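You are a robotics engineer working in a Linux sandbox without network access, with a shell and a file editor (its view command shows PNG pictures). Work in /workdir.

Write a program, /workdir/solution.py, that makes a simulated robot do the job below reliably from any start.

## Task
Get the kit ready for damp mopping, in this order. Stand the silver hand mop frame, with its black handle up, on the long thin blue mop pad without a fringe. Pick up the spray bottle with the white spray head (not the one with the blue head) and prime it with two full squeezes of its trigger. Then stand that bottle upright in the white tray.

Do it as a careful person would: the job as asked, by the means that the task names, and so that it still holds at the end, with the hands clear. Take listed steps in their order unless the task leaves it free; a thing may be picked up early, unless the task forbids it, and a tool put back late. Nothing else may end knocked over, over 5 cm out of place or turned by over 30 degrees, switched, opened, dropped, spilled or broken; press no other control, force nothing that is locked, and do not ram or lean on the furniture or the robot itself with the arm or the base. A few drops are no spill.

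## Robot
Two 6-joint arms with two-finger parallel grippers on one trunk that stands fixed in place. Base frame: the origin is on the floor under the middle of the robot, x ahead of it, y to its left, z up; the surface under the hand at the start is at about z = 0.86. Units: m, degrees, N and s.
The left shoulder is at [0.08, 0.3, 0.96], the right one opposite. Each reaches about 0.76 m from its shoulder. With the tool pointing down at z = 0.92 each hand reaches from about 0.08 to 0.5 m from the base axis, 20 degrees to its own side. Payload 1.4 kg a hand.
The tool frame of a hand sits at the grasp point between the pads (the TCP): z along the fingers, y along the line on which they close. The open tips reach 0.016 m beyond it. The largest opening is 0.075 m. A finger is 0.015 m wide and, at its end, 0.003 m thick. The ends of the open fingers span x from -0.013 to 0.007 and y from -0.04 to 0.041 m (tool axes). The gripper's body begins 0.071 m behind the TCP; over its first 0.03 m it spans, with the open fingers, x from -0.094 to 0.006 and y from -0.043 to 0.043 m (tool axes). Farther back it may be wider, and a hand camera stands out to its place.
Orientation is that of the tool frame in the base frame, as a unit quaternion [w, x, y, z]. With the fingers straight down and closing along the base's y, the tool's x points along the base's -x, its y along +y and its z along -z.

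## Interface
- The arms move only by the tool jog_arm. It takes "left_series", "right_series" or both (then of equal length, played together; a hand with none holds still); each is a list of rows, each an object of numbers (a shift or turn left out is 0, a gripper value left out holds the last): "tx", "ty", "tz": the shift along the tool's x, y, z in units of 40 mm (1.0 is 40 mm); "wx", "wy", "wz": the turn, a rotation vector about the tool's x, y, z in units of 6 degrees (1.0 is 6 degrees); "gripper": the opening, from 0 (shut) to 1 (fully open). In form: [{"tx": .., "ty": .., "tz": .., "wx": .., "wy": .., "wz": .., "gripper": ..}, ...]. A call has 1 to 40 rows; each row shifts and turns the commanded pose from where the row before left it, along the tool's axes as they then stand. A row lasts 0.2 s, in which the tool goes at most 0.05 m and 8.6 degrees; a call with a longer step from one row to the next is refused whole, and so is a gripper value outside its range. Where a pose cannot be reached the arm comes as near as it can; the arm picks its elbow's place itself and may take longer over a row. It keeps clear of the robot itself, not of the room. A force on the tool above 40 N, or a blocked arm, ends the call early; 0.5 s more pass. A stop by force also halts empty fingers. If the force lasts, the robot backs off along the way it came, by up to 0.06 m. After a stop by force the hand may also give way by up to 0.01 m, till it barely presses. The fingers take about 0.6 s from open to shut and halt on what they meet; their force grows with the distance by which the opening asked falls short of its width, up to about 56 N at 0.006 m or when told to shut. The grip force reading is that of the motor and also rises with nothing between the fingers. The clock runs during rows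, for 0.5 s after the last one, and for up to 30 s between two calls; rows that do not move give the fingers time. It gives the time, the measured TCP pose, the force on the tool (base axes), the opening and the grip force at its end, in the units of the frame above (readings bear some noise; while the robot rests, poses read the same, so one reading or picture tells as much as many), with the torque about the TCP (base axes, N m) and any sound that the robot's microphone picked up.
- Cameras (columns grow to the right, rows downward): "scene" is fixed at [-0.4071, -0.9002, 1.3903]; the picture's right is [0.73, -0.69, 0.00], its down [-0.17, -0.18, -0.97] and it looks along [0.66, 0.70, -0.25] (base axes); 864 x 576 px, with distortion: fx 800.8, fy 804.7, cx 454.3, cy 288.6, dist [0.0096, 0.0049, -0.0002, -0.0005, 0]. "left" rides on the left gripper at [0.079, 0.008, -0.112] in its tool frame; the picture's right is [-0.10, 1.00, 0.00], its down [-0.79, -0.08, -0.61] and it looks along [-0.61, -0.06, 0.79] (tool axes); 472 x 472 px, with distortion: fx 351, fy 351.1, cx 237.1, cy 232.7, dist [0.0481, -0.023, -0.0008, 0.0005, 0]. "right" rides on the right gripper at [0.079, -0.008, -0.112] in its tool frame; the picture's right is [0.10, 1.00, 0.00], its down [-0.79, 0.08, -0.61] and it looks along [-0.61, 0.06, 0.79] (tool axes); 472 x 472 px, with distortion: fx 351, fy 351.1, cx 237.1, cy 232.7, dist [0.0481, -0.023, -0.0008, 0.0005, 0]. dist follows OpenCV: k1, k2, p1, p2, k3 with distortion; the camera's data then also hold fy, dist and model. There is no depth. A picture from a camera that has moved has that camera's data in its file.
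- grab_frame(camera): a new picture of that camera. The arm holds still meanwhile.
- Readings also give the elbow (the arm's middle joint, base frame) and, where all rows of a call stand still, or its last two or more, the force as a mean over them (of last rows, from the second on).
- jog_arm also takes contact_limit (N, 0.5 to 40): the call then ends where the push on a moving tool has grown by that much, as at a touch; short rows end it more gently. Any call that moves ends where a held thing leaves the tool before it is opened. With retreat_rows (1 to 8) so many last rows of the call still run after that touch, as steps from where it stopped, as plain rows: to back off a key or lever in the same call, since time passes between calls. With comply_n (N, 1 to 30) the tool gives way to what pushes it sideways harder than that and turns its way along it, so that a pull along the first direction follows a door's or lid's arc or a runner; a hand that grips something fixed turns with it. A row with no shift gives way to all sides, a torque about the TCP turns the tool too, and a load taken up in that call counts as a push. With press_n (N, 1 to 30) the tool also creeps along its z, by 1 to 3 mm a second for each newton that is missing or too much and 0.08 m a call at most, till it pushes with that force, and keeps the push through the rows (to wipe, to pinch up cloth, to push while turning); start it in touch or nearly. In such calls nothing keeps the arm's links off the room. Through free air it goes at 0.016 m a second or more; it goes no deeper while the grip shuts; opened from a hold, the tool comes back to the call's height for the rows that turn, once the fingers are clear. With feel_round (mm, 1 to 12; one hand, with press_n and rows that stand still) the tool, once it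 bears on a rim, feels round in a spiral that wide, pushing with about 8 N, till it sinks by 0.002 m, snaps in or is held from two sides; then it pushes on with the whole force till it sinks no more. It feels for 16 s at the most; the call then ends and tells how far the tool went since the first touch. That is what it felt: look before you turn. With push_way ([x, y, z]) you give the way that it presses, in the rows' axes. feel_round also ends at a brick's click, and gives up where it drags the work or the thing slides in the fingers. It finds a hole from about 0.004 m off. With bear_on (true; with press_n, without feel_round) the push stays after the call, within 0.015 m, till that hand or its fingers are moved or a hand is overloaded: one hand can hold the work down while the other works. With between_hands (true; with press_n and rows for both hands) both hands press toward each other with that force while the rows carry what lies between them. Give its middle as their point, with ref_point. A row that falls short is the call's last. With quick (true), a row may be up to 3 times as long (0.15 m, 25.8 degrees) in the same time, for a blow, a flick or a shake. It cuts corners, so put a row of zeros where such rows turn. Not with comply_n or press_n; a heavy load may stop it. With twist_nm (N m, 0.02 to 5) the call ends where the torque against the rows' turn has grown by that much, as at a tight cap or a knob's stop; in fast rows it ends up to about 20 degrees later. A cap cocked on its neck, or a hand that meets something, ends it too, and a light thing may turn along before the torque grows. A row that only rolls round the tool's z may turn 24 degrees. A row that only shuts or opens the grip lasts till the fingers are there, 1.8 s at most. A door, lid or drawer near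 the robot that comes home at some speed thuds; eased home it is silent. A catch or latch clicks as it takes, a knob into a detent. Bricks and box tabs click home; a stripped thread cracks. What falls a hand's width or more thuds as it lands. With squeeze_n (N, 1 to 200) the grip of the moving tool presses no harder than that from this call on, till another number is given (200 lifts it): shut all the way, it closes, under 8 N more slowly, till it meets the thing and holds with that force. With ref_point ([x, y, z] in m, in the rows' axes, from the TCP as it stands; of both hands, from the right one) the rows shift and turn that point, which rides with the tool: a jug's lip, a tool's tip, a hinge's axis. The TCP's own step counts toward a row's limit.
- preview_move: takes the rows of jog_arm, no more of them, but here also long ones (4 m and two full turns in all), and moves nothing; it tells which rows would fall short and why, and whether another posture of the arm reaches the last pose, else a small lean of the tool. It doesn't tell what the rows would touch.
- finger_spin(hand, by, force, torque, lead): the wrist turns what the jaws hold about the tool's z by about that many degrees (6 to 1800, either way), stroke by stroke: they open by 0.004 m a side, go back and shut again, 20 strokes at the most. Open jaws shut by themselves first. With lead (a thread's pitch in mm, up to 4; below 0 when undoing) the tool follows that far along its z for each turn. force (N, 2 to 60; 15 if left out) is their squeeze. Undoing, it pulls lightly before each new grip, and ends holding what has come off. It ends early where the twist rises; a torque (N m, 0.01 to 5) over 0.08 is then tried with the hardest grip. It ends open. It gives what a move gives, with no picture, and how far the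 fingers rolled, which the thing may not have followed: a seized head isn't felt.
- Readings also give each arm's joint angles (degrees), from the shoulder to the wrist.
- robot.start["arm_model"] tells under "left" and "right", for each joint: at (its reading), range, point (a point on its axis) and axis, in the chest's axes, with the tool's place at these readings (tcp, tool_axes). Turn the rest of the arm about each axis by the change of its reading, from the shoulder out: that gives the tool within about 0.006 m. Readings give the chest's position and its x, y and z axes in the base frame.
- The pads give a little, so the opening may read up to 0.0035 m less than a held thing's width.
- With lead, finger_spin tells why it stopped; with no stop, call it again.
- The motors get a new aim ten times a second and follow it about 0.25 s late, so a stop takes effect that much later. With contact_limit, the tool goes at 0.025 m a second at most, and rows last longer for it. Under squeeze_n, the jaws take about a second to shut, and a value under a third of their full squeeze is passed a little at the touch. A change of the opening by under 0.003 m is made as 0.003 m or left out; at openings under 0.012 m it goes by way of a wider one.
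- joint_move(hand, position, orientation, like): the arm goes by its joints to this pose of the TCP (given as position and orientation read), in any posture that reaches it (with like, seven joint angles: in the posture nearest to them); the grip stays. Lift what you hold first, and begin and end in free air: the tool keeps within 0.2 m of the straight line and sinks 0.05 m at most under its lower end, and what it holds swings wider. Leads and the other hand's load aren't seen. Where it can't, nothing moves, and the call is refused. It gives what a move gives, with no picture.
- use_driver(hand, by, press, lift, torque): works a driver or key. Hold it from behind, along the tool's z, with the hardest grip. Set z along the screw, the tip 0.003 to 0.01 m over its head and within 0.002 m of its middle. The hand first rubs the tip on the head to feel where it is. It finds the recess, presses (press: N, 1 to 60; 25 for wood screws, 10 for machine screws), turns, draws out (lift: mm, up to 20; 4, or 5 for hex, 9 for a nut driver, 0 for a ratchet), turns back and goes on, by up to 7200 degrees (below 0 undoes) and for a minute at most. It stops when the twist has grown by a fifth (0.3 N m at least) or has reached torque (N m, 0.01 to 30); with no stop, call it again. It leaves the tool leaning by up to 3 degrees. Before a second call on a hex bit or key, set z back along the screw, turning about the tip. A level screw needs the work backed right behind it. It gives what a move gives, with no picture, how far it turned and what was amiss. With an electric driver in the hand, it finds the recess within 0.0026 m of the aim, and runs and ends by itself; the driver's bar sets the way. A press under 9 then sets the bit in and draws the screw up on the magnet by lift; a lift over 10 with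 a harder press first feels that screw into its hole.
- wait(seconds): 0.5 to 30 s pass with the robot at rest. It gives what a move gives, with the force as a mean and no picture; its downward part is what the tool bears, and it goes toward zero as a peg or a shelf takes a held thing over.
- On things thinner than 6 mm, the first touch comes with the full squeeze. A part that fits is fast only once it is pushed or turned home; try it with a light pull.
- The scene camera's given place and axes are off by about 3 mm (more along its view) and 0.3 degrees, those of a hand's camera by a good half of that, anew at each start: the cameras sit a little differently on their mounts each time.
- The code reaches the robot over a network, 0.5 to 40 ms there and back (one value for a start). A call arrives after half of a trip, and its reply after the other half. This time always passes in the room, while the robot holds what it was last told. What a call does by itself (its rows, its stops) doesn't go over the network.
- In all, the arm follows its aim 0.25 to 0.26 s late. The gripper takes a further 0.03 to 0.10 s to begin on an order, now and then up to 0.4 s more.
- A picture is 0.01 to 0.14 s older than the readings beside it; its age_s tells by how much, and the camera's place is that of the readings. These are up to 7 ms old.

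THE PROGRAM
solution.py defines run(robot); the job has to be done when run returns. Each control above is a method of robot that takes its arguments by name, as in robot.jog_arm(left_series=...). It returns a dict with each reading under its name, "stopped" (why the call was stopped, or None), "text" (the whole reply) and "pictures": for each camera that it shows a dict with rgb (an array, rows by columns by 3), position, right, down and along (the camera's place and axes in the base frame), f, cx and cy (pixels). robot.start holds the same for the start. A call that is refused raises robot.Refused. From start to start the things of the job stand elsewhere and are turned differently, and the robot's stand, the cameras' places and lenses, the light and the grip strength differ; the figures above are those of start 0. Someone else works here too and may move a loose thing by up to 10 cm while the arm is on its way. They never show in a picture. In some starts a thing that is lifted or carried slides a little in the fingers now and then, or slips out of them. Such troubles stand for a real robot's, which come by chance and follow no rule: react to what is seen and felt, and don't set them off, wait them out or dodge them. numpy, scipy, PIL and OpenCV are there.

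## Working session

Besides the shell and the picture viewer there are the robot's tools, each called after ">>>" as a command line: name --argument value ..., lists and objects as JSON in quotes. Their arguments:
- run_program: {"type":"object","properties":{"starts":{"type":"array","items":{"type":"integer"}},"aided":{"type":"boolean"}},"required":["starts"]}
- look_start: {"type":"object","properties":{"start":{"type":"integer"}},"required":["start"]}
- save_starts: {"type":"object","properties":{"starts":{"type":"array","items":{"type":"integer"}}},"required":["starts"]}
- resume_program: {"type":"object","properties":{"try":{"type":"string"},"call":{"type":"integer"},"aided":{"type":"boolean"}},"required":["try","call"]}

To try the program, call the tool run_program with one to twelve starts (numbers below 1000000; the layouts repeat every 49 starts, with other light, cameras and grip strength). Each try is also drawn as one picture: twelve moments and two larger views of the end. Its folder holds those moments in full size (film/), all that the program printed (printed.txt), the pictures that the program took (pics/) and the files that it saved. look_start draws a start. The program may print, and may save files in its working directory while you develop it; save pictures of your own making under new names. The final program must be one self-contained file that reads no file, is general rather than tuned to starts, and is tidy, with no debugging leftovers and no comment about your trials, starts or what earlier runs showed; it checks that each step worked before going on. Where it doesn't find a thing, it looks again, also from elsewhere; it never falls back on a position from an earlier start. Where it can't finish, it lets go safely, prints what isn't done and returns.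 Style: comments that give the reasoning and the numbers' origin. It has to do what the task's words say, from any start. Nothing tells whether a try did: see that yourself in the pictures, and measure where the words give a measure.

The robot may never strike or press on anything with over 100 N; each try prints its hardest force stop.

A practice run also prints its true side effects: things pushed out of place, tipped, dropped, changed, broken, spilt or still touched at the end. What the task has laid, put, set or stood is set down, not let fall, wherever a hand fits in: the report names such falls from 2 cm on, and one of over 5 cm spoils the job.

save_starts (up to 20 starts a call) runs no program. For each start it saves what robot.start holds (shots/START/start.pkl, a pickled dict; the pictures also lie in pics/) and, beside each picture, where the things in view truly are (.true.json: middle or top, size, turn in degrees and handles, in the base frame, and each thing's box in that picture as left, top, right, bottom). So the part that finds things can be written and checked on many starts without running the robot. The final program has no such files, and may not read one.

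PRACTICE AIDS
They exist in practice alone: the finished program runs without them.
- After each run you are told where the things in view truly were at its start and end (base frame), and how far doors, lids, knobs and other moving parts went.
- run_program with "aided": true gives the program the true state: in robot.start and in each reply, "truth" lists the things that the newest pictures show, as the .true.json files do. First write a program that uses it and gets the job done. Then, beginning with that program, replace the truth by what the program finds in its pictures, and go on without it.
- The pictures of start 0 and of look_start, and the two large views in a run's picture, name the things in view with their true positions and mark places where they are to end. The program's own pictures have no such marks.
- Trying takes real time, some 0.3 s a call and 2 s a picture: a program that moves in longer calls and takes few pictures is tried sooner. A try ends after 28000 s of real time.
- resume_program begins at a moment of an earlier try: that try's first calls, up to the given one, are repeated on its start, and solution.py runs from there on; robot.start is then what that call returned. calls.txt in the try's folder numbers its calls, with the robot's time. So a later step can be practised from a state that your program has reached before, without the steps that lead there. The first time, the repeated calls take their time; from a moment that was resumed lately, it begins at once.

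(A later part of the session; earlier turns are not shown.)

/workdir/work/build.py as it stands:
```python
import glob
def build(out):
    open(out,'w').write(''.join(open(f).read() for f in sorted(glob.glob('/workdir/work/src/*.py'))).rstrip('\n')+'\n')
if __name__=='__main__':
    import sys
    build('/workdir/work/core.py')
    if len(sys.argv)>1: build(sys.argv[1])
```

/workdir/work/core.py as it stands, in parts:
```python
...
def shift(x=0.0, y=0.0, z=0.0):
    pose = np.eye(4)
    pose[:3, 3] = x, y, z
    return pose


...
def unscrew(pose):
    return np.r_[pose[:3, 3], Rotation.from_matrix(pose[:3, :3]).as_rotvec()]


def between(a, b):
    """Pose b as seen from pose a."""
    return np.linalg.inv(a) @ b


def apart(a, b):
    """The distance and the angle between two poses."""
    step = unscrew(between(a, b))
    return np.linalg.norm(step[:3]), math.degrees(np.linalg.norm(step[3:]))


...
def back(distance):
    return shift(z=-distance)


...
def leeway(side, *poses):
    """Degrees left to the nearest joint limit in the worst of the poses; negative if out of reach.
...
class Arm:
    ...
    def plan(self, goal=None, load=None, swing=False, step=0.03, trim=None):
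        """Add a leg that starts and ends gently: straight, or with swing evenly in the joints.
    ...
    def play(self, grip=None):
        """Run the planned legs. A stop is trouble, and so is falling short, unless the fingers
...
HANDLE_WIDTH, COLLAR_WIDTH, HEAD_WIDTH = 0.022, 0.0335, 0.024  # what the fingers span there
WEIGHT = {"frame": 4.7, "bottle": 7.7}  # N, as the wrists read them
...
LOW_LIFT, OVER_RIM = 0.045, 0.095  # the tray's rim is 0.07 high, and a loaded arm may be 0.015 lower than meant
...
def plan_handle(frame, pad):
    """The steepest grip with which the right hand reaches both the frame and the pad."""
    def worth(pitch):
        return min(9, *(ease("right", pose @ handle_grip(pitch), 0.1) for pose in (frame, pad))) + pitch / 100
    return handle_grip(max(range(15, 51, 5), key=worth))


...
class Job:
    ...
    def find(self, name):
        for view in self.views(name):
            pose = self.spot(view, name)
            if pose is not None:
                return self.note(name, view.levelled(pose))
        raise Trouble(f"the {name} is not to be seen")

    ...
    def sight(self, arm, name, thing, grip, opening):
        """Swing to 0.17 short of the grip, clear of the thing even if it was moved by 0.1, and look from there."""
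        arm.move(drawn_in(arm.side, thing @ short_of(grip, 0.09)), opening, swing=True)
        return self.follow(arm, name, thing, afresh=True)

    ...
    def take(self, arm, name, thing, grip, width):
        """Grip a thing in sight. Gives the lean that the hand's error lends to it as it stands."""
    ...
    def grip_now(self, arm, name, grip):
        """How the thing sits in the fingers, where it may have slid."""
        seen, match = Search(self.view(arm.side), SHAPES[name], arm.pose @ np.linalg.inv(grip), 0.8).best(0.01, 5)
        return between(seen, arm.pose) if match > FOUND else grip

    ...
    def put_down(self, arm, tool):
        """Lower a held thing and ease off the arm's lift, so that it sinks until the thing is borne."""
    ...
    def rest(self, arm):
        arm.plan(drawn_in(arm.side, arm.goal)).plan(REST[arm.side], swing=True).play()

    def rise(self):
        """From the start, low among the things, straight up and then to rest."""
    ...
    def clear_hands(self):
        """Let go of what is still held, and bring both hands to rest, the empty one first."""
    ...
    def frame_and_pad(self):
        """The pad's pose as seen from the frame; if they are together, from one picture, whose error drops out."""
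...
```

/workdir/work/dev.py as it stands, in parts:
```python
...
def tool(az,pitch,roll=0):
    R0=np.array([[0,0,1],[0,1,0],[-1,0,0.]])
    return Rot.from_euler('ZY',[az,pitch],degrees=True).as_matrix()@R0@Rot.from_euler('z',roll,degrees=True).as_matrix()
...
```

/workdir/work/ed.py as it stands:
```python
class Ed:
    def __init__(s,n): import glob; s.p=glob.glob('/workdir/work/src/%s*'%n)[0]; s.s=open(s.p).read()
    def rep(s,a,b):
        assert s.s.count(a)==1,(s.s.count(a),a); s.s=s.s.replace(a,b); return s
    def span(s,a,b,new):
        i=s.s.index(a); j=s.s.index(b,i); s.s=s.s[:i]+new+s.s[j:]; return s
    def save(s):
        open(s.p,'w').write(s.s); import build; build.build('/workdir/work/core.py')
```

>>> run_program --starts '[206,207,209,210,211,212,213,214,215,216,217,218]' --aided false

```text
start 206: the program ran to its end; ended at 274 s after 148 calls; force stops 0; side effects: none; picture: runs/035_start206/film.png
truly, at the start (base frame, m): hand mop frame middle [0.411, -0.275, 0.902], turned -93.0 degrees; damp mop pad middle [0.6, -0.16, 0.865], its own corners [[0.539, 0.039, 0.865], [0.526, -0.354, 0.865], [0.661, -0.359, 0.865], [0.674, 0.034, 0.865]], 100% lying open; disinfectant spray bottle middle [0.55, 0.16, 0.975], turned -90.0 degrees; trigger middle [0.55, 0.197, 1.094], turned to -0.0 degrees (shut 0.0, open 20.0); soaking tray middle [0.46, 0.468, 0.895], turned -9.0 degrees; brush drawer middle [0.54, 0.15, 0.719], slid to 0.0 (shut 0.0, open 0.4); sponge middle [0.76, -0.45, 0.876]; spray head middle [0.55, 0.171, 1.011], turned -90.0 degrees; high absorbency mop pad middle [0.75, 0.42, 0.871], its own corners [[0.673, 0.617, 0.871], [0.687, 0.218, 0.871], [0.827, 0.223, 0.871], [0.813, 0.622, 0.871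]], 100% lying open; microfibre cloth middle [0.803, -0.627, 0.863], its own corners [[0.696, -0.53, 0.864], [0.704, -0.727, 0.863], [0.903, -0.72, 0.863], [0.895, -0.523, 0.864]], 100% lying open
truly, at the end (base frame, m): hand mop frame middle [0.613, -0.158, 0.912], turned -91.0 degrees; damp mop pad middle [0.612, -0.162, 0.865], its own corners [[0.546, 0.035, 0.865], [0.543, -0.358, 0.865], [0.678, -0.359, 0.865], [0.681, 0.035, 0.865]], 100% lying open; disinfectant spray bottle middle [0.46, 0.467, 0.979], turned 178.0 degrees; trigger middle [0.497, 0.466, 1.098], turned to -0.0 degrees (shut 0.0, open 20.0); soaking tray middle [0.46, 0.468, 0.895], turned -9.0 degrees; spray head middle [0.471, 0.467, 1.015], turned 178.0 degrees
truly, parts that move: trigger turns from 0 (shut) to 20 (open) degrees: -0 at the start, -0 to 20 on the way, -0 at the end; brush drawer slides from 0 (shut) to 400 (open) mm: 0 at the start, 0 to 0 on the way, 0 at the end; glove drawer slides from 0 (shut) to 400 (open) mm: 0 at the start, 0 to 0 on the way, 0 at the end; trigger turns from 0 (shut) to 20 (open) degrees: -0 at the start, -0 to -0 on the way, -0 at the end; trigger turns from 0 (shut) to 20 (open) degrees: -0 at the start, -0 to -0 on the way, -0 at the end
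Looking again, since stopped in row 10 (right hand): the held thing left the tool; the commanded pose is now the measured one
Done: the frame stands on the pad, and the primed bottle in the tray.

start 207: the program ran to its end; ended at 220 s after 124 calls; force stops 0; side effects: none; picture: runs/035_start207/film.png
truly, at the start (base frame, m): hand mop frame middle [0.46, -0.234, 0.902], turned 88.0 degrees; damp mop pad middle [0.6, -0.26, 0.865], its own corners [[0.539, -0.061, 0.865], [0.526, -0.454, 0.865], [0.661, -0.459, 0.865], [0.674, -0.066, 0.865]], 100% lying open; disinfectant spray bottle middle [0.55, 0.06, 0.975], turned -90.0 degrees; trigger middle [0.55, 0.097, 1.094], turned to -0.0 degrees (shut 0.0, open 20.0); soaking tray middle [0.483, 0.415, 0.895], turned 5.0 degrees; glove drawer middle [0.54, -0.507, 0.719], slid to 0.0 (shut 0.0, open 0.4); brush drawer middle [0.54, 0.05, 0.719], slid to 0.0 (shut 0.0, open 0.4); spray head middle [0.55, 0.071, 1.011], turned -90.0 degrees; pad drawer middle [0.54, 0.607, 0.719], slid to 0.0 (shut 0.0, open 0.4); high absorbency mop pad middle [0.75, 0.32, 0.871], its own corners [[0.673, 0.517, 0.871], [0.687, 0.118, 0.871], [0.827, 0.123, 0.871], [0.813, 0.522, 0.871]], 100% lying open
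truly, at the end (base frame, m): hand mop frame middle [0.613, -0.265, 0.912], turned 87.0 degrees; damp mop pad middle [0.598, -0.26, 0.865], its own corners [[0.54, -0.06, 0.865], [0.522, -0.454, 0.865], [0.657, -0.46, 0.865], [0.675, -0.066, 0.865]], 100% lying open; disinfectant spray bottle middle [0.497, 0.444, 0.979], turned 164.0 degrees; trigger middle [0.532, 0.433, 1.098], turned to -0.0 degrees (shut 0.0, open 20.0); soaking tray middle [0.483, 0.415, 0.895], turned 5.0 degrees; spray head middle [0.507, 0.441, 1.015], turned 164.0 degrees
truly, parts that move: trigger turns from 0 (shut) to 20 (open) degrees: -0 at the start, -0 to 20 on the way, -0 at the end; glove drawer slides from 0 (shut) to 400 (open) mm: 0 at the start, 0 to 0 on the way, 0 at the end; brush drawer slides from 0 (shut) to 400 (open) mm: 0 at the start, 0 to 0 on the way, 0 at the end; pad drawer slides from 0 (shut) to 400 (open) mm: 0 at the start, 0 to 0 on the way, 0 at the end; trigger turns from 0 (shut) to 20 (open) degrees: -0 at the start, -0 to -0 on the way, -0 at the end; trigger turns from 0 (shut) to 20 (open) degrees: -0 at the start, -0 to -0 on the way, -0 at the end
Done: the frame stands on the pad, and the primed bottle in the tray.

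start 209: the program ran to its end; ended at 265 s after 147 calls; force stops 0; side effects: none; picture: runs/035_start209/film.png
truly, at the start (base frame, m): hand mop frame middle [0.484, -0.378, 0.902], turned -96.0 degrees; damp mop pad middle [0.65, -0.31, 0.865], its own corners [[0.589, -0.111, 0.865], [0.576, -0.504, 0.865], [0.711, -0.509, 0.865], [0.724, -0.116, 0.865]], 100% lying open; disinfectant spray bottle middle [0.6, 0.01, 0.975], turned -90.0 degrees; trigger middle [0.6, 0.047, 1.094], turned to -0.0 degrees (shut 0.0, open 20.0); soaking tray middle [0.503, 0.301, 0.895], turned -164.0 degrees; high absorbency mop pad middle [0.8, 0.27, 0.871], its own corners [[0.723, 0.467, 0.871], [0.737, 0.068, 0.871], [0.877, 0.073, 0.871], [0.863, 0.472, 0.871]], 100% lying open; glove drawer middle [0.59, -0.557, 0.719], slid to 0.0 (shut 0.0, open 0.4); brush drawer middle [0.59, 0.0, 0.719], slid to 0.0 (shut 0.0, open 0.4); spray head middle [0.6, 0.021, 1.011], turned -90.0 degrees
truly, at the end (base frame, m): hand mop frame middle [0.656, -0.315, 0.912], turned -91.0 degrees; damp mop pad middle [0.648, -0.31, 0.865], its own corners [[0.586, -0.111, 0.865], [0.574, -0.505, 0.865], [0.709, -0.509, 0.865], [0.721, -0.115, 0.865]], 100% lying open; disinfectant spray bottle middle [0.493, 0.299, 0.979], turned 149.0 degrees; trigger middle [0.525, 0.28, 1.098], turned to -0.0 degrees (shut 0.0, open 20.0); soaking tray middle [0.503, 0.301, 0.895], turned -164.0 degrees; spray head middle [0.503, 0.293, 1.015], turned 149.0 degrees
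truly, parts that move: trigger turns from 0 (shut) to 20 (open) degrees: -0 at the start, -0 to 20 on the way, -0 at the end; glove drawer slides from 0 (shut) to 400 (open) mm: 0 at the start, 0 to 0 on the way, 0 at the end; brush drawer slides from 0 (shut) to 400 (open) mm: 0 at the start, 0 to 0 on the way, 0 at the end; trigger turns from 0 (shut) to 20 (open) degrees: -0 at the start, -0 to -0 on the way, -0 at the end; trigger turns from 0 (shut) to 20 (open) degrees: -0 at the start, -0 to -0 on the way, -0 at the end
Looking again, since stopped in row 7 (right hand): the held thing left the tool; the commanded pose is now the measured one
Done: the frame stands on the pad, and the primed bottle in the tray.

start 210: the program ran to its end; ended at 193 s after 102 calls; force stops 0; side effects: none; picture: runs/035_start210/film.png
truly, at the start (base frame, m): hand mop frame middle [0.459, -0.213, 0.902], turned 94.0 degrees; damp mop pad middle [0.65, -0.31, 0.865], its own corners [[0.589, -0.111, 0.865], [0.576, -0.504, 0.865], [0.711, -0.509, 0.865], [0.724, -0.116, 0.865]], 100% lying open; disinfectant spray bottle middle [0.6, 0.01, 0.975], turned -90.0 degrees; trigger middle [0.6, 0.047, 1.094], turned to -0.0 degrees (shut 0.0, open 20.0); soaking tray middle [0.524, 0.322, 0.895], turned -158.0 degrees; glove drawer middle [0.59, -0.557, 0.719], slid to 0.0 (shut 0.0, open 0.4); pad drawer middle [0.59, 0.557, 0.719], slid to 0.0 (shut 0.0, open 0.4); brush drawer middle [0.59, 0.0, 0.719], slid to 0.0 (shut 0.0, open 0.4)
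truly, at the end (base frame, m): hand mop frame middle [0.658, -0.308, 0.912], turned 87.0 degrees; damp mop pad middle [0.652, -0.31, 0.865], its own corners [[0.591, -0.111, 0.865], [0.577, -0.505, 0.865], [0.712, -0.51, 0.865], [0.726, -0.116, 0.865]], 100% lying open; disinfectant spray bottle middle [0.531, 0.322, 0.979], turned 150.0 degrees; trigger middle [0.563, 0.304, 1.098], turned to -0.0 degrees (shut 0.0, open 20.0); soaking tray middle [0.524, 0.322, 0.895], turned -158.0 degrees; spray head middle [0.541, 0.317, 1.015], turned 150.0 degrees
truly, parts that move: trigger turns from 0 (shut) to 20 (open) degrees: -0 at the start, -0 to 20 on the way, -0 at the end; glove drawer slides from 0 (shut) to 400 (open) mm: 0 at the start, 0 to 0 on the way, 0 at the end; pad drawer slides from 0 (shut) to 400 (open) mm: 0 at the start, 0 to 0 on the way, 0 at the end; brush drawer slides from 0 (shut) to 400 (open) mm: 0 at the start, 0 to 0 on the way, 0 at the end
Done: the frame stands on the pad, and the primed bottle in the tray.

start 211: the program ran to its end; ended at 194 s after 101 calls; force stops 0; side effects: none; picture: runs/035_start211/film.png
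truly, at the start (base frame, m): hand mop frame middle [0.449, -0.343, 0.902], turned 96.0 degrees; damp mop pad middle [0.6, -0.26, 0.865], its own corners [[0.539, -0.061, 0.865], [0.526, -0.454, 0.865], [0.661, -0.459, 0.865], [0.674, -0.066, 0.865]], 100% lying open; disinfectant spray bottle middle [0.55, 0.06, 0.975], turned -90.0 degrees; trigger middle [0.55, 0.097, 1.094], turned to -0.0 degrees (shut 0.0, open 20.0); soaking tray middle [0.517, 0.376, 0.895], turned -180.0 degrees; glove drawer middle [0.54, -0.507, 0.719], slid to 0.0 (shut 0.0, open 0.4); brush drawer middle [0.54, 0.05, 0.719], slid to 0.0 (shut 0.0, open 0.4); spray head middle [0.55, 0.071, 1.011], turned -90.0 degrees; pad drawer middle [0.54, 0.607, 0.719], slid to 0.0 (shut 0.0, open 0.4); sponge middle [0.76, -0.55, 0.876]; high absorbency mop pad middle [0.75, 0.32, 0.871], its own corners [[0.673, 0.517, 0.871], [0.687, 0.118, 0.871], [0.827, 0.123, 0.871], [0.813, 0.522, 0.871]], 100% lying open
truly, at the end (base frame, m): hand mop frame middle [0.613, -0.263, 0.912], turned 88.0 degrees; damp mop pad middle [0.6, -0.258, 0.865], its own corners [[0.539, -0.059, 0.865], [0.525, -0.453, 0.865], [0.66, -0.457, 0.865], [0.674, -0.064, 0.865]], 100% lying open; disinfectant spray bottle middle [0.522, 0.367, 0.979], turned 164.0 degrees; trigger middle [0.558, 0.357, 1.098], turned to -0.0 degrees (shut 0.0, open 20.0); soaking tray middle [0.517, 0.376, 0.895], turned -180.0 degrees; spray head middle [0.533, 0.364, 1.015], turned 164.0 degrees
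truly, parts that move: trigger turns from 0 (shut) to 20 (open) degrees: -0 at the start, -0 to 20 on the way, -0 at the end; glove drawer slides from 0 (shut) to 400 (open) mm: 0 at the start, 0 to 0 on the way, 0 at the end; brush drawer slides from 0 (shut) to 400 (open) mm: 0 at the start, 0 to 0 on the way, 0 at the end; pad drawer slides from 0 (shut) to 400 (open) mm: 0 at the start, 0 to 0 on the way, 0 at the end
Done: the frame stands on the pad, and the primed bottle in the tray.

start 212: the program ran to its end; ended at 219 s after 117 calls; force stops 0; side effects: none; picture: runs/035_start212/film.png
truly, at the start (base frame, m): hand mop frame middle [0.462, -0.305, 0.902], turned -101.0 degrees; damp mop pad middle [0.65, -0.31, 0.865], its own corners [[0.589, -0.111, 0.865], [0.576, -0.504, 0.865], [0.711, -0.509, 0.865], [0.724, -0.116, 0.865]], 100% lying open; disinfectant spray bottle middle [0.6, 0.01, 0.975], turned -90.0 degrees; trigger middle [0.6, 0.047, 1.094], turned to -0.0 degrees (shut 0.0, open 20.0); soaking tray middle [0.516, 0.339, 0.895], turned -174.0 degrees; glove drawer middle [0.59, -0.557, 0.719], slid to 0.0 (shut 0.0, open 0.4); pad drawer middle [0.59, 0.557, 0.719], slid to 0.0 (shut 0.0, open 0.4); brush drawer middle [0.59, 0.0, 0.719], slid to 0.0 (shut 0.0, open 0.4)
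truly, at the end (base frame, m): hand mop frame middle [0.649, -0.306, 0.912], turned -92.0 degrees; damp mop pad middle [0.649, -0.313, 0.865], its own corners [[0.59, -0.113, 0.865], [0.573, -0.506, 0.865], [0.708, -0.512, 0.865], [0.725, -0.119, 0.865]], 100% lying open; disinfectant spray bottle middle [0.508, 0.333, 0.979], turned 164.0 degrees; trigger middle [0.544, 0.323, 1.098], turned to -0.0 degrees (shut 0.0, open 20.0); soaking tray middle [0.516, 0.339, 0.895], turned -174.0 degrees; spray head middle [0.519, 0.33, 1.015], turned 164.0 degrees
truly, parts that move: trigger turns from 0 (shut) to 20 (open) degrees: -0 at the start, -0 to 20 on the way, -0 at the end; glove drawer slides from 0 (shut) to 400 (open) mm: 0 at the start, 0 to 0 on the way, 0 at the end; pad drawer slides from 0 (shut) to 400 (open) mm: 0 at the start, 0 to 0 on the way, 0 at the end; brush drawer slides from 0 (shut) to 400 (open) mm: 0 at the start, 0 to 0 on the way, 0 at the end; trigger turns from 0 (shut) to 20 (open) degrees: -0 at the start, -0 to -0 on the way, -0 at the end; trigger turns from 0 (shut) to 20 (open) degrees: -0 at the start, -0 to -0 on the way, -0 at the end
Done: the frame stands on the pad, and the primed bottle in the tray.

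start 213: the simulator could not run this start; take another

start 214: the program ran to its end; ended at 309 s after 174 calls; force stops 0; side effects: none; picture: runs/035_start214/film.png
truly, at the start (base frame, m): hand mop frame middle [0.449, -0.334, 0.902], turned 81.0 degrees; damp mop pad middle [0.65, -0.31, 0.865], its own corners [[0.589, -0.111, 0.865], [0.576, -0.504, 0.865], [0.711, -0.509, 0.865], [0.724, -0.116, 0.865]], 100% lying open; disinfectant spray bottle middle [0.6, 0.01, 0.975], turned -90.0 degrees; soaking tray middle [0.55, 0.28, 0.895], turned 0.0 degrees; glove drawer middle [0.59, -0.557, 0.719], slid to 0.0 (shut 0.0, open 0.4); pad drawer middle [0.59, 0.557, 0.719], slid to 0.0 (shut 0.0, open 0.4); brush drawer middle [0.59, 0.0, 0.719], slid to 0.0 (shut 0.0, open 0.4)
truly, at the end (base frame, m): hand mop frame middle [0.643, -0.315, 0.912], turned 88.0 degrees; damp mop pad middle [0.65, -0.31, 0.865], its own corners [[0.59, -0.111, 0.865], [0.575, -0.504, 0.865], [0.71, -0.509, 0.865], [0.724, -0.116, 0.865]], 100% lying open; disinfectant spray bottle middle [0.537, 0.282, 0.979], turned 170.0 degrees; trigger middle [0.573, 0.276, 1.098], turned to -0.0 degrees (shut 0.0, open 20.0); soaking tray middle [0.55, 0.28, 0.895], turned 0.0 degrees; spray head middle [0.548, 0.28, 1.015], turned 170.0 degrees
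truly, parts that move: glove drawer slides from 0 (shut) to 400 (open) mm: 0 at the start, 0 to 0 on the way, 0 at the end; pad drawer slides from 0 (shut) to 400 (open) mm: 0 at the start, 0 to 0 on the way, 0 at the end; brush drawer slides from 0 (shut) to 400 (open) mm: 0 at the start, 0 to 0 on the way, 0 at the end; trigger turns from 0 (shut) to 20 (open) degrees: -0 at the start, -0 to 20 on the way, -0 at the end
Looking again, since stopped in row 11 (right hand): the held thing left the tool; the commanded pose is now the measured one
Looking again, since the left hand cannot reach [ 0.47 -0.03  1.2 ]
Done: the frame stands on the pad, and the primed bottle in the tray.

start 215: the program ran to its end; ended at 191 s after 99 calls; force stops 0; side effects: none; picture: runs/035_start215/film.png
truly, at the start (base frame, m): hand mop frame middle [0.434, -0.284, 0.902], turned -84.0 degrees; damp mop pad middle [0.6, -0.21, 0.865], its own corners [[0.539, -0.011, 0.865], [0.526, -0.404, 0.865], [0.661, -0.409, 0.865], [0.674, -0.016, 0.865]], 100% lying open; disinfectant spray bottle middle [0.55, 0.11, 0.975], turned -90.0 degrees; trigger middle [0.55, 0.147, 1.094], turned to -0.0 degrees (shut 0.0, open 20.0); soaking tray middle [0.54, 0.419, 0.895], turned 180.0 degrees; glove drawer middle [0.54, -0.457, 0.719], slid to 0.0 (shut 0.0, open 0.4); brush drawer middle [0.54, 0.1, 0.719], slid to 0.0 (shut 0.0, open 0.4); spray head middle [0.55, 0.121, 1.011], turned -90.0 degrees; sponge middle [0.76, -0.5, 0.876]; high absorbency mop pad middle [0.75, 0.37, 0.871], its own corners [[0.673, 0.567, 0.871], [0.687, 0.168, 0.871], [0.827, 0.173, 0.871], [0.813, 0.572, 0.871]], 100% lying open
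truly, at the end (base frame, m): hand mop frame middle [0.602, -0.21, 0.912], turned -91.0 degrees; damp mop pad middle [0.6, -0.21, 0.865], its own corners [[0.539, -0.011, 0.865], [0.526, -0.404, 0.865], [0.661, -0.409, 0.865], [0.674, -0.016, 0.865]], 100% lying open; disinfectant spray bottle middle [0.545, 0.365, 0.979], turned 163.0 degrees; trigger middle [0.58, 0.355, 1.098], turned to -0.0 degrees (shut 0.0, open 20.0); soaking tray middle [0.54, 0.419, 0.895], turned 180.0 degrees; spray head middle [0.556, 0.362, 1.015], turned 163.0 degrees
truly, parts that move: trigger turns from 0 (shut) to 20 (open) degrees: -0 at the start, -0 to 20 on the way, -0 at the end; glove drawer slides from 0 (shut) to 400 (open) mm: 0 at the start, 0 to 0 on the way, 0 at the end; brush drawer slides from 0 (shut) to 400 (open) mm: 0 at the start, 0 to 0 on the way, 0 at the end; trigger turns from 0 (shut) to 20 (open) degrees: -0 at the start, -0 to -0 on the way, -0 at the end; trigger turns from 0 (shut) to 20 (open) degrees: -0 at the start, -0 to -0 on the way, -0 at the end
Done: the frame stands on the pad, and the primed bottle in the tray.

start 216: the simulator could not run this start; take another

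start 217: the program ran to its end; ended at 187 s after 101 calls; force stops 0; side effects: none; picture: runs/035_start217/film.png
truly, at the start (base frame, m): hand mop frame middle [0.425, -0.362, 0.902], turned -84.0 degrees; damp mop pad middle [0.6, -0.46, 0.865], its own corners [[0.539, -0.261, 0.865], [0.526, -0.654, 0.865], [0.661, -0.659, 0.865], [0.674, -0.266, 0.865]], 100% lying open; disinfectant spray bottle middle [0.55, -0.14, 0.975], turned -90.0 degrees; trigger middle [0.55, -0.103, 1.094], turned to -0.0 degrees (shut 0.0, open 20.0); soaking tray middle [0.431, 0.198, 0.895], turned 3.0 degrees; glove drawer middle [0.54, -0.707, 0.719], slid to 0.0 (shut 0.0, open 0.4); measuring jug middle [0.72, 0.53, 0.932], turned 110.0 degrees; high absorbency mop pad middle [0.75, 0.12, 0.871], its own corners [[0.673, 0.317, 0.871], [0.687, -0.082, 0.871], [0.827, -0.077, 0.871], [0.813, 0.322, 0.871]], 100% lying open
truly, at the end (base frame, m): hand mop frame middle [0.597, -0.458, 0.912], turned -94.0 degrees; damp mop pad middle [0.599, -0.457, 0.865], its own corners [[0.539, -0.258, 0.865], [0.525, -0.651, 0.865], [0.66, -0.656, 0.865], [0.674, -0.263, 0.865]], 100% lying open; disinfectant spray bottle middle [0.417, 0.21, 0.979], turned -180.0 degrees; trigger middle [0.455, 0.21, 1.098], turned to -0.0 degrees (shut 0.0, open 20.0); soaking tray middle [0.431, 0.198, 0.895], turned 3.0 degrees; spray head middle [0.429, 0.21, 1.015], turned -180.0 degrees
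truly, parts that move: trigger turns from 0 (shut) to 20 (open) degrees: -0 at the start, -0 to 20 on the way, -0 at the end; glove drawer slides from 0 (shut) to 400 (open) mm: 0 at the start, 0 to 0 on the way, 0 at the end; brush drawer slides from 0 (shut) to 400 (open) mm: 0 at the start, 0 to 0 on the way, 0 at the end
Done: the frame stands on the pad, and the primed bottle in the tray.

start 218: the program ran to its end; ended at 176 s after 88 calls; force stops 0; side effects: none; picture: runs/035_start218/film.png
truly, at the start (base frame, m): hand mop frame middle [0.351, -0.243, 0.902], turned -92.0 degrees; damp mop pad middle [0.55, -0.311, 0.865], its own corners [[0.488, -0.112, 0.865], [0.476, -0.505, 0.865], [0.611, -0.51, 0.865], [0.623, -0.116, 0.865]], 100% lying open; disinfectant spray bottle middle [0.5, 0.01, 0.975], turned -90.0 degrees; trigger middle [0.5, 0.047, 1.094], turned to -0.0 degrees (shut 0.0, open 20.0); soaking tray middle [0.441, 0.323, 0.895], turned -179.0 degrees; high absorbency mop pad middle [0.7, 0.27, 0.871], its own corners [[0.623, 0.467, 0.871], [0.637, 0.068, 0.871], [0.777, 0.073, 0.871], [0.763, 0.472, 0.871]], 100% lying open; glove drawer middle [0.49, -0.557, 0.719], slid to 0.0 (shut 0.0, open 0.4); pad drawer middle [0.49, 0.557, 0.719], slid to 0.0 (shut 0.0, open 0.4); brush drawer middle [0.49, 0.0, 0.719], slid to 0.0 (shut 0.0, open 0.4); sponge middle [0.71, -0.6, 0.876]; spray head middle [0.5, 0.021, 1.011], turned -90.0 degrees
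truly, at the end (base frame, m): hand mop frame middle [0.553, -0.312, 0.912], turned -91.0 degrees; damp mop pad middle [0.551, -0.313, 0.865], its own corners [[0.489, -0.114, 0.865], [0.478, -0.508, 0.865], [0.613, -0.511, 0.865], [0.624, -0.118, 0.865]], 100% lying open; disinfectant spray bottle middle [0.446, 0.314, 0.979], turned 165.0 degrees; soaking tray middle [0.441, 0.323, 0.895], turned -179.0 degrees; spray head middle [0.456, 0.311, 1.015], turned 165.0 degrees
truly, parts that move: trigger turns from 0 (shut) to 20 (open) degrees: -0 at the start, -0 to 20 on the way, -0 at the end; glove drawer slides from 0 (shut) to 400 (open) mm: 0 at the start, 0 to 0 on the way, 0 at the end; pad drawer slides from 0 (shut) to 400 (open) mm: 0 at the start, 0 to 0 on the way, 0 at the end; brush drawer slides from 0 (shut) to 400 (open) mm: 0 at the start, 0 to 0 on the way, 0 at the end
Done: the frame stands on the pad, and the primed bottle in the tray.
```

View /workdir/runs/035_start215/film.png

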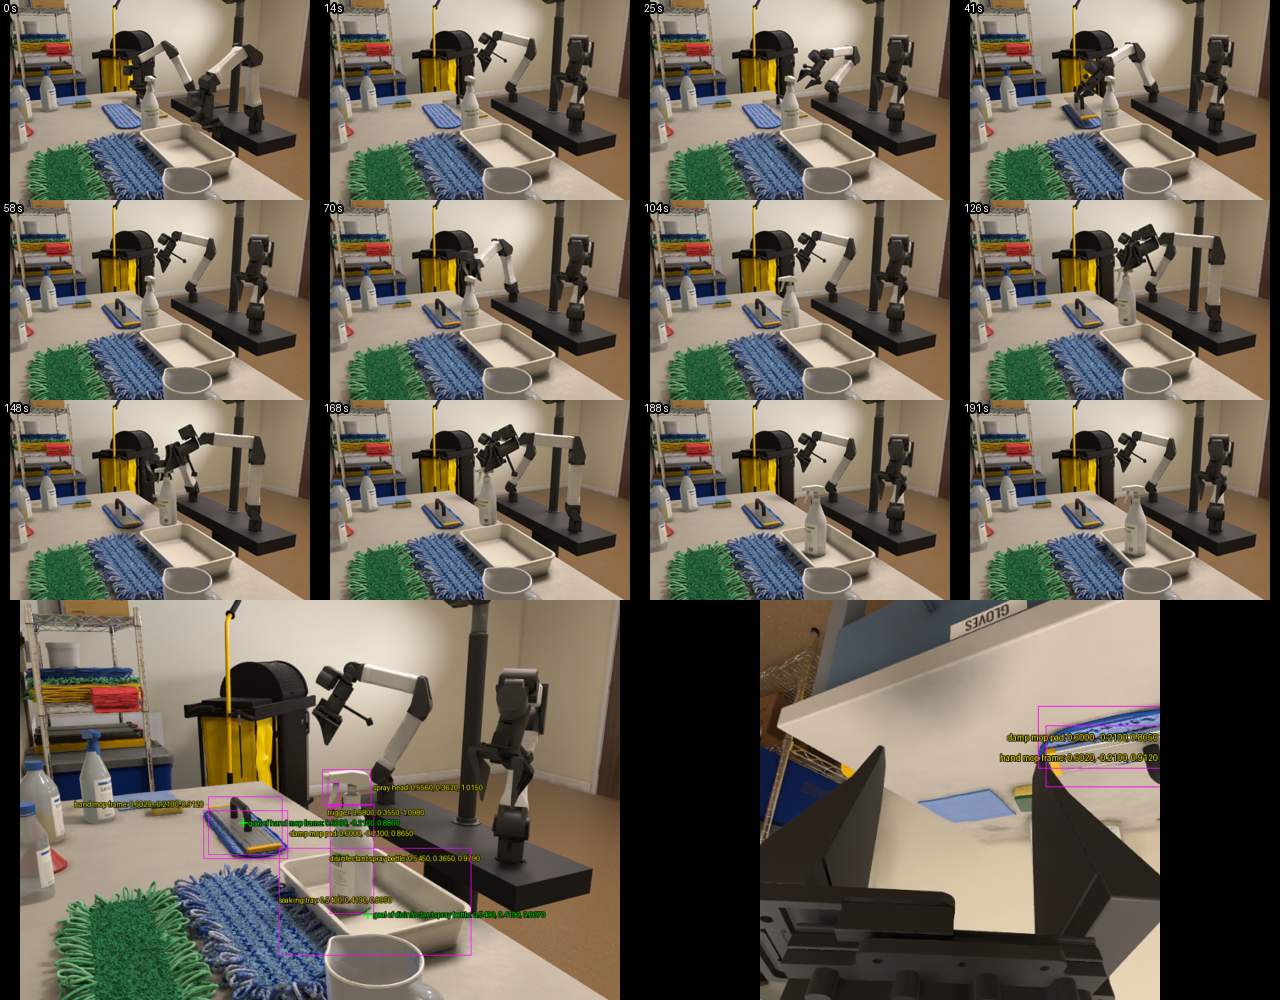

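```bash
cd /workdir && cat > work/stub.py <<'E'
import sys; sys.path.insert(0,'/workdir/work')
import devrun
def run(robot): devrun.run(robot)
E
cp work/stub.py solution.py
```

```text
(no output)
```

>>> run_program --starts '[214,215]' --aided true

```text
start 214: the program ran to its end; ended at 344 s after 190 calls; force stops 0; side effects: none; picture: runs/036_start214/film.png
truly, at the start (base frame, m): hand mop frame middle [0.449, -0.334, 0.902], turned 81.0 degrees; damp mop pad middle [0.65, -0.31, 0.865], its own corners [[0.589, -0.111, 0.865], [0.576, -0.504, 0.865], [0.711, -0.509, 0.865], [0.724, -0.116, 0.865]], 100% lying open; disinfectant spray bottle middle [0.6, 0.01, 0.975], turned -90.0 degrees; soaking tray middle [0.55, 0.28, 0.895], turned 0.0 degrees; glove drawer middle [0.59, -0.557, 0.719], slid to 0.0 (shut 0.0, open 0.4); pad drawer middle [0.59, 0.557, 0.719], slid to 0.0 (shut 0.0, open 0.4); brush drawer middle [0.59, 0.0, 0.719], slid to 0.0 (shut 0.0, open 0.4)
truly, at the end (base frame, m): hand mop frame middle [0.651, -0.317, 0.912], turned 88.0 degrees; damp mop pad middle [0.664, -0.307, 0.865], its own corners [[0.6, -0.109, 0.865], [0.593, -0.503, 0.865], [0.728, -0.505, 0.865], [0.735, -0.111, 0.865]], 100% lying open; disinfectant spray bottle middle [0.542, 0.248, 0.979], turned -161.0 degrees; trigger middle [0.577, 0.26, 1.098], turned to -0.0 degrees (shut 0.0, open 20.0); soaking tray middle [0.55, 0.28, 0.895], turned 0.0 degrees; spray head middle [0.552, 0.252, 1.015], turned -161.0 degrees
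truly, parts that move: glove drawer slides from 0 (shut) to 400 (open) mm: 0 at the start, 0 to 0 on the way, 0 at the end; pad drawer slides from 0 (shut) to 400 (open) mm: 0 at the start, 0 to 0 on the way, 0 at the end; brush drawer slides from 0 (shut) to 400 (open) mm: 0 at the start, 0 to 0 on the way, 0 at the end; trigger turns from 0 (shut) to 20 (open) degrees: -0 at the start, -0 to 20 on the way, -0 at the end
Looking again, since stopped in row 8 (right hand): the held thing left the tool; the commanded pose is now the measured one
Looking again, since stopped in row 20 (right hand): the held thing left the tool; the commanded pose is now the measured one
Looking again, since the left hand cannot reach [ 0.47 -0.03  1.2 ]
Done: the frame stands on the pad, and the primed bottle in the tray.

start 215: the program ran to its end; ended at 191 s after 100 calls; force stops 0; side effects: none; picture: runs/036_start215/film.png
truly, at the start (base frame, m): hand mop frame middle [0.434, -0.284, 0.902], turned -84.0 degrees; damp mop pad middle [0.6, -0.21, 0.865], its own corners [[0.539, -0.011, 0.865], [0.526, -0.404, 0.865], [0.661, -0.409, 0.865], [0.674, -0.016, 0.865]], 100% lying open; disinfectant spray bottle middle [0.55, 0.11, 0.975], turned -90.0 degrees; trigger middle [0.55, 0.147, 1.094], turned to -0.0 degrees (shut 0.0, open 20.0); soaking tray middle [0.54, 0.419, 0.895], turned 180.0 degrees; glove drawer middle [0.54, -0.457, 0.719], slid to 0.0 (shut 0.0, open 0.4); brush drawer middle [0.54, 0.1, 0.719], slid to 0.0 (shut 0.0, open 0.4); spray head middle [0.55, 0.121, 1.011], turned -90.0 degrees; sponge middle [0.76, -0.5, 0.876]; high absorbency mop pad middle [0.75, 0.37, 0.871], its own corners [[0.673, 0.567, 0.871], [0.687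, 0.168, 0.871], [0.827, 0.173, 0.871], [0.813, 0.572, 0.871]], 100% lying open
truly, at the end (base frame, m): hand mop frame middle [0.604, -0.211, 0.912], turned -91.0 degrees; damp mop pad middle [0.6, -0.21, 0.865], its own corners [[0.54, -0.011, 0.865], [0.526, -0.404, 0.865], [0.661, -0.409, 0.865], [0.675, -0.016, 0.865]], 100% lying open; disinfectant spray bottle middle [0.517, 0.401, 0.979], turned 178.0 degrees; trigger middle [0.555, 0.4, 1.098], turned to -0.0 degrees (shut 0.0, open 20.0); soaking tray middle [0.54, 0.419, 0.895], turned 180.0 degrees; spray head middle [0.529, 0.4, 1.015], turned 178.0 degrees
truly, parts that move: trigger turns from 0 (shut) to 20 (open) degrees: -0 at the start, -0 to 20 on the way, -0 at the end; glove drawer slides from 0 (shut) to 400 (open) mm: 0 at the start, 0 to 0 on the way, 0 at the end; brush drawer slides from 0 (shut) to 400 (open) mm: 0 at the start, 0 to 0 on the way, 0 at the end; trigger turns from 0 (shut) to 20 (open) degrees: -0 at the start, -0 to -0 on the way, -0 at the end; trigger turns from 0 (shut) to 20 (open) degrees: -0 at the start, -0 to -0 on the way, -0 at the end
Done: the frame stands on the pad, and the primed bottle in the tray.
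```

```bash
cd /workdir && cp work/solution_v1.py solution.py && grep -n "TRUE tray" runs/036_start215/dev.txt; sed -n '/^stand_in_tray/,$p' runs/036_start215/dev.txt | head -30; echo ======; grep -n "cannot reach" runs/036_start214/dev.txt; awk '/^serve_bottle/{f=1} f' runs/036_start214/dev.txt | cut -c1-130 | head -90
```

```text
4:      TRUE tray [0.54  0.419 0.86 ] hd 0 lean 0
stand_in_tray call 89 t 168.8
    see 28 s tray 0.54 [-0.3 -1.7 -1.5] hd 90 lean 0
      TRUE bottle [0.525 0.401 0.975] hd -1 lean 3
    see 29 s tray 0.56 [ 0.1  1.2 -1.2] hd 90 lean 0
   put_down l 96 miss [ 1.4 -0.3  0.7] 0.3 trim [0. 0. 0.] lead 2 gap 0.064
   rest l 97 miss [ 3.3 -0.1  1.5] 0.7 trim [0. 0. 0.] lead 4 gap 0.064
serve_bottle call 97 t 188.7
      TRUE bottle [0.517 0.401 0.864] hd -2 lean 0
    see 30 s tray 0.52 [ 0.5  0.8 -1.6] hd 90 lean 0
    see 31 s bottle 0.52 [ -5.6 -30.8   2.9] hd -4 lean 0
    see 31 s bottle 0.52 [-0.  -0.   2.9] hd -4 lean 0
seat_frame call 99 t 188.7
    see 32 s frame 0.63 [ 0.1  0.4 -1. ] hd 89 lean 0
    see 32 s pad 0.65 [-1.2  7.5  0.7] hd 88 lean 0
end calls 100 t 188.7 cpu 42 pics 33
======
151:  X stand_in_tray Trouble('the left hand cannot reach [ 0.47 -0.03  1.2 ]')
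152:  X serve_bottle Trouble('the left hand cannot reach [ 0.47 -0.03  1.2 ]')
serve_bottle call 102 t 178.3
    see 32 s tray 0.45 [0.546 0.251 0.858] hd 90 lean 0
    see 33 s bottle 0.53 [1.3 0.1 1.7] hd 89 lean 0
    see 33 s bottle 0.53 [0.  0.2 1.6] hd 88 lean 0
pick_up_bottle call 104 t 178.3
turn_bottle call 104 t 178.3
    see 34 r bottle 0.54 [ 7.  23.3  7.1] hd 90 lean 1
    see 34 r bottle 0.55 [-0.1 -0.3 -0.1] hd 91 lean 1
    see 35 r bottle 0.60 [0.3 3.2 2.5] hd 91 lean 2
   steer r 108 miss [-0.8 -1.3  2.6] 0.3 trim [0. 0. 0.] lead 3 gap 0.06
    see 36 r bottle 0.55 [-1.3 -3.6 -2.1] hd 91 lean 1
   steer r 111 miss [ 0.  -0.3  1.4] 0.1 trim [ 1.  1. -3.] lead 4 gap 0.06
    see 37 r bottle 0.55 [ 1.4 -1.3  0.3] hd 89 lean 1
   steer r 114 miss [-0.4  0.2  1.6] 0.6 trim [ 2.  0. -4.] lead 6 gap 0.06
    shut r 0.0319 50.1
   take r 115 miss [ 0.   0.7 -0.4] 0.2 trim [ 2.  0. -4.] lead 4 gap 0.0319
   put_down r 119 miss [ 4.4  2.  -3.9] 0.6 trim [0. 0. 0.] lead 6 gap 0.0638
      TRUE bottle [ 0.479 -0.031  0.86 ] hd -4 lean 0
    see 38 r bottle 0.56 [-3.  -6.5 -2.6] hd -3 lean 2
    see 38 r bottle 0.58 [ 0.1 -0.1  0.2] hd -3 lean 2
   rest r 121 miss [ 1.1 -0.1 -4.1] 0.4 trim [0. 0. 0.] lead 4 gap 0.0638
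    see 39 l bottle 0.54 [ 15.9   7.  -38.8] hd -8 lean 10
    see 39 l bottle 0.56 [-0.8  0.2  0.2] hd -8 lean 9
    see 40 l bottle 0.58 [ 2.1  5.5 16.5] hd -8 lean 8
   steer l 125 miss [ 2.   1.5 -0.2] 0.6 trim [0. 0. 0.] lead 3 gap 0.06
    see 41 l bottle 0.54 [-1.3  3.2  1.6] hd -9 lean 8
   steer l 128 miss [1.9 0.3 1. ] 0.5 trim [-0. -2.  2.] lead 3 gap 0.06
    see 42 l bottle 0.48 [-3.1  2.2  3.7] hd -9 lean 8
   steer l 130 miss [-0.1  0.1  0.8] 0.8 trim [-0. -2.  2.] lead 2 gap 0.06
    shut l 0.0232 49.9
   take l 131 miss [1.  0.5 1.6] 0.4 trim [-0. -2.  2.] lead 3 gap 0.0232
prime call 131 t 238.2
      TRUE bottle [ 0.458 -0.028  0.901] hd -15 lean 2
    see 43 r bottle 0.49 [-16.1 -14.   12.8] hd -16 lean 2
    see 44 r bottle 0.54 [ 0.4 -1.  -0.5] hd -16 lean 1
   steer r 136 miss [-0.6  1.4  1.4] 0.4 trim [0. 0. 0.] lead 2 gap 0.0749
    see 45 r bottle 0.52 [-1.3  3.   1.5] hd -16 lean 2
   steer r 138 miss [-1.3 -0.5 -0.6] 0.5 trim [0. 0. 0.] lead 2 gap 0.0749
    see 46 r bottle 0.47 [-0.5 -1.2 -0.1] hd -15 lean 2
   steer r 141 miss [-0.1 -0.7  0.9] 0.4 trim [ 0.  1. -0.] lead 2 gap 0.0749
    ! 142 None ['heard: click']
    shut r 0.049 50.0
   squeeze r 143 miss [0.5 0.2 0. ] 0.6 trim [ 0.  1. -0.] lead 1 gap 0.0749
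    see 47 r bottle 0.45 [ 0.5 -1.1 -1.1] hd -16 lean 2
   steer r 148 miss [ 1.  -0.1 -1.3] 0.4 trim [-2. -1.  3.] lead 5 gap 0.0749
    ! 149 None ['heard: click']
    shut r 0.0494 49.4
   squeeze r 150 miss [-2.1 -1.7  1.9] 0.6 trim [-2. -1.  3.] lead 1 gap 0.0749
   withdraw r 153 miss [ 1.6  1.1 -3.5] 0.4 trim [0. 0. 0.] lead 4 gap 0.0749
stand_in_tray call 154 t 276.8
    see 48 s tray 0.45 [ -4.5 -12.4   4.6] hd 90 lean 0
  X stand_in_tray Trouble('the left hand cannot reach [ 0.47 -0.03  1.2 ]')
  X serve_bottle Trouble('the left hand cannot reach [ 0.47 -0.03  1.2 ]')
clear_hands call 155 t 276.8
   withdraw r 158 miss [ 1.7  1.  -3.2] 0.4 trim [0. 0. 0.] lead 4 gap 0.0749
   put_down l 164 miss [ 6.2 -1.2 -8.9] 0.9 trim [0. 0. 0.] lead 11 gap 0.0631
   withdraw l 167 miss [3.3 2.5 1. ] 0.4 trim [0. 0. 0.] lead 4 gap 0.0749
serve_bottle call 167 t 301.0
      TRUE bottle [ 0.483 -0.033  0.86 ] hd -5 lean 0
    see 49 s tray 0.46 [ 3.6 19.8 -3.6] hd 90 lean 0
    see 50 s bottle 0.58 [-18.6 -17.   -2. ] hd -6 lean 0
    see 50 s bottle 0.56 [-0.1 -7.  -0.8] hd 8 lean 0
pick_up_bottle call 169 t 301.0
    see 51 l bottle 0.57 [ 20.8  20.2 -37.1] hd -6 lean 10
    see 51 l bottle 0.57 [-0.2  0.1 -0. ] hd -7 lean 10
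    see 52 l bottle 0.57 [-1.5 -0.2 13.5] hd -9 lean 9
   steer l 173 miss [ 0.5  1.8 -1. ] 0.6 trim [0. 0. 0.] lead 2 gap 0.06
    see 53 l bottle 0.55 [-1.6  2.7  3. ] hd -9 lean 8
   steer l 176 miss [ 1.9 -0.2  1.3] 0.6 trim [ 1. -3.  3.] lead 4 gap 0.06
    see 54 l bottle 0.53 [0.7 1.9 3.4] hd -9 lean 7
   steer l 178 miss [0.4 1.  0.4] 0.9 trim [ 1. -3.  3.] lead 5 gap 0.06
    shut l 0.0232 49.9
   take l 179 miss [2.2 0.3 2.4] 0.4 trim [ 1. -3.  3.] lead 4 gap 0.0232
stand_in_tray call 179 t 319.8
    see 55 s tray 0.50 [-0.1 -1.5 -3.4] hd 90 lean 0
      TRUE bottle [0.537 0.25  0.956] hd 19 lean 1
    see 56 s tray 0.49 [ 0.2 14.5 -2.6] hd 90 lean 0
   put_down l 186 miss [ 4.8  2.5 -2.5] 0.2 trim [0. 0. 0.] lead 6 gap 0.0631
   rest l 187 miss [ 3.5  3.  -1.3] 0.7 trim [0. 0. 0.] lead 5 gap 0.0631
serve_bottle call 187 t 341.8
      TRUE bottle [0.542 0.248 0.864] hd 19 lean 0
    see 57 s tray 0.50 [ -0.3 -20.4  -2.3] hd 90 lean 0
    see 58 s bottle 0.54 [-14.3 -34.9   5.2] hd 23 lean 0
    see 58 s bottle 0.54 [ 0.  -0.1  5.2] hd 23 lean 0
seat_frame call 189 t 341.8
    see 59 s frame 0.52 [ 0.1 -3.5  4.4] hd 88 lean 0
    see 59 s pad 0.60 [11.   5.8  1.2] hd 89 lean 0
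end calls 190 t 341.8 cpu 72 pics 60
```

```bash
cd /workdir/work && python3 - <<'E'
from ed import Ed
Ed('50').rep('''        rise = tool[2, 3] - arm.goal[2, 3]
        arm.plan(shift(z=np.clip(rise, 0, LOW_LIFT)) @ arm.goal, load=WEIGHT[self.held[arm.side].name], step=0.02)
        way = unscrew(between(arm.goal, tool))
        for part in np.linspace(0, 1, 11) if rise > LOW_LIFT + 0.01 else ():
''','''        for lift in np.linspace(np.clip(tool[2, 3] - arm.goal[2, 3], 0, LOW_LIFT), 0, 6):
            if leeway(arm.side, shift(z=lift) @ arm.goal) > 0:
                break
        arm.plan(shift(z=lift) @ arm.goal, load=WEIGHT[self.held[arm.side].name], step=0.02)
        way = unscrew(between(arm.goal, tool))
        for part in np.linspace(0, 1, 11) if tool[2, 3] - arm.goal[2, 3] > 0.01 else ():
''').save()
E
cd /workdir && python3 work/build.py && sed -n '/def carry(/,/^$/p' work/core.py && cp work/stub.py solution.py
```

```text
    def carry(self, arm, tool):
        """Take a held thing to the tool's pose. It rises to that height as early on the way as the arm can."""
        for lift in np.linspace(np.clip(tool[2, 3] - arm.goal[2, 3], 0, LOW_LIFT), 0, 6):
            if leeway(arm.side, shift(z=lift) @ arm.goal) > 0:
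                break
        arm.plan(shift(z=lift) @ arm.goal, load=WEIGHT[self.held[arm.side].name], step=0.02)
        way = unscrew(between(arm.goal, tool))
        for part in np.linspace(0, 1, 11) if tool[2, 3] - arm.goal[2, 3] > 0.01 else ():
            corner = arm.goal @ screw(part * way)
            corner[2, 3] = tool[2, 3]
            if leeway(arm.side, corner) > 2:
                arm.plan(corner, step=0.02)
                break
        arm.plan(tool, step=0.02).play()
```

>>> run_program --starts '[214]' --aided true

```text
start 214: the program ran to its end; ended at 231 s after 121 calls; force stops 0; side effects: none; picture: runs/037_start214/film.png
truly, at the start (base frame, m): hand mop frame middle [0.449, -0.334, 0.902], turned 81.0 degrees; damp mop pad middle [0.65, -0.31, 0.865], its own corners [[0.589, -0.111, 0.865], [0.576, -0.504, 0.865], [0.711, -0.509, 0.865], [0.724, -0.116, 0.865]], 100% lying open; disinfectant spray bottle middle [0.6, 0.01, 0.975], turned -90.0 degrees; soaking tray middle [0.55, 0.28, 0.895], turned 0.0 degrees; glove drawer middle [0.59, -0.557, 0.719], slid to 0.0 (shut 0.0, open 0.4); pad drawer middle [0.59, 0.557, 0.719], slid to 0.0 (shut 0.0, open 0.4); brush drawer middle [0.59, 0.0, 0.719], slid to 0.0 (shut 0.0, open 0.4)
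truly, at the end (base frame, m): hand mop frame middle [0.646, -0.316, 0.912], turned 89.0 degrees; damp mop pad middle [0.649, -0.313, 0.865], its own corners [[0.59, -0.113, 0.865], [0.573, -0.506, 0.865], [0.708, -0.512, 0.865], [0.725, -0.119, 0.865]], 100% lying open; disinfectant spray bottle middle [0.532, 0.284, 0.979], turned 170.0 degrees; trigger middle [0.569, 0.278, 1.098], turned to -0.0 degrees (shut 0.0, open 20.0); soaking tray middle [0.55, 0.281, 0.895], turned 0.0 degrees; spray head middle [0.543, 0.282, 1.015], turned 170.0 degrees
truly, parts that move: glove drawer slides from 0 (shut) to 400 (open) mm: 0 at the start, 0 to 0 on the way, 0 at the end; pad drawer slides from 0 (shut) to 400 (open) mm: 0 at the start, 0 to 0 on the way, 0 at the end; brush drawer slides from 0 (shut) to 400 (open) mm: 0 at the start, 0 to 0 on the way, 0 at the end; trigger turns from 0 (shut) to 20 (open) degrees: -0 at the start, -0 to 20 on the way, -0 at the end
Done: the frame stands on the pad, and the primed bottle in the tray.
```

```bash
cd /workdir && cat > work/sliptest.py <<'E'
import sys; sys.path.insert(0,'/workdir/work')
import core, devrun, numpy as np
from core import *
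def entry(robot):
    job=Job(robot); job.rise(); arm=job.arms['right']; res=[]
    job.frame_and_pad(); home=job.things['frame']
    for k in range(10):
        depth=(0.004,0.016)[k%2]
        try:
            frame=job.find('frame')
            grip=plan_handle(frame,frame)@back(0.004-depth)
            frame=job.sight(arm,'frame',frame,grip,1.0)
            lean=job.take(arm,'frame',frame,grip,HANDLE_WIDTH)
            g0=arm.gap; f=arm.reply['right_grip_force']
            t=home@lean@grip
            arm.plan(shift(z=0.042)@arm.goal,load=WEIGHT['frame'],step=0.02).plan(shift(0,-0.07,0.042)@t,step=0.02).plan(shift(0,0,0.042)@t,step=0.02).play()
            now=job.grip_now(arm,'frame',grip)
            res.append('%d:ok(%.0fmm %.0fdeg)'%(depth*1000,1000*apart(now,grip)[0],apart(now,grip)[1]))
            job.put_down(arm,t); job.rest(arm)
        except Trouble as e:
            res.append('%d:%s'%(depth*1000,'SLIP '+str(e)[11:17] if 'left the tool' in str(e) else str(e))); job.clear_hands()
    print(f,res)
def run(robot): devrun.run(robot,entry)
E
cat > solution.py <<'E'
import sys; sys.path.insert(0,'/workdir/work')
from sliptest import run
E
```

```text
(no output)
```

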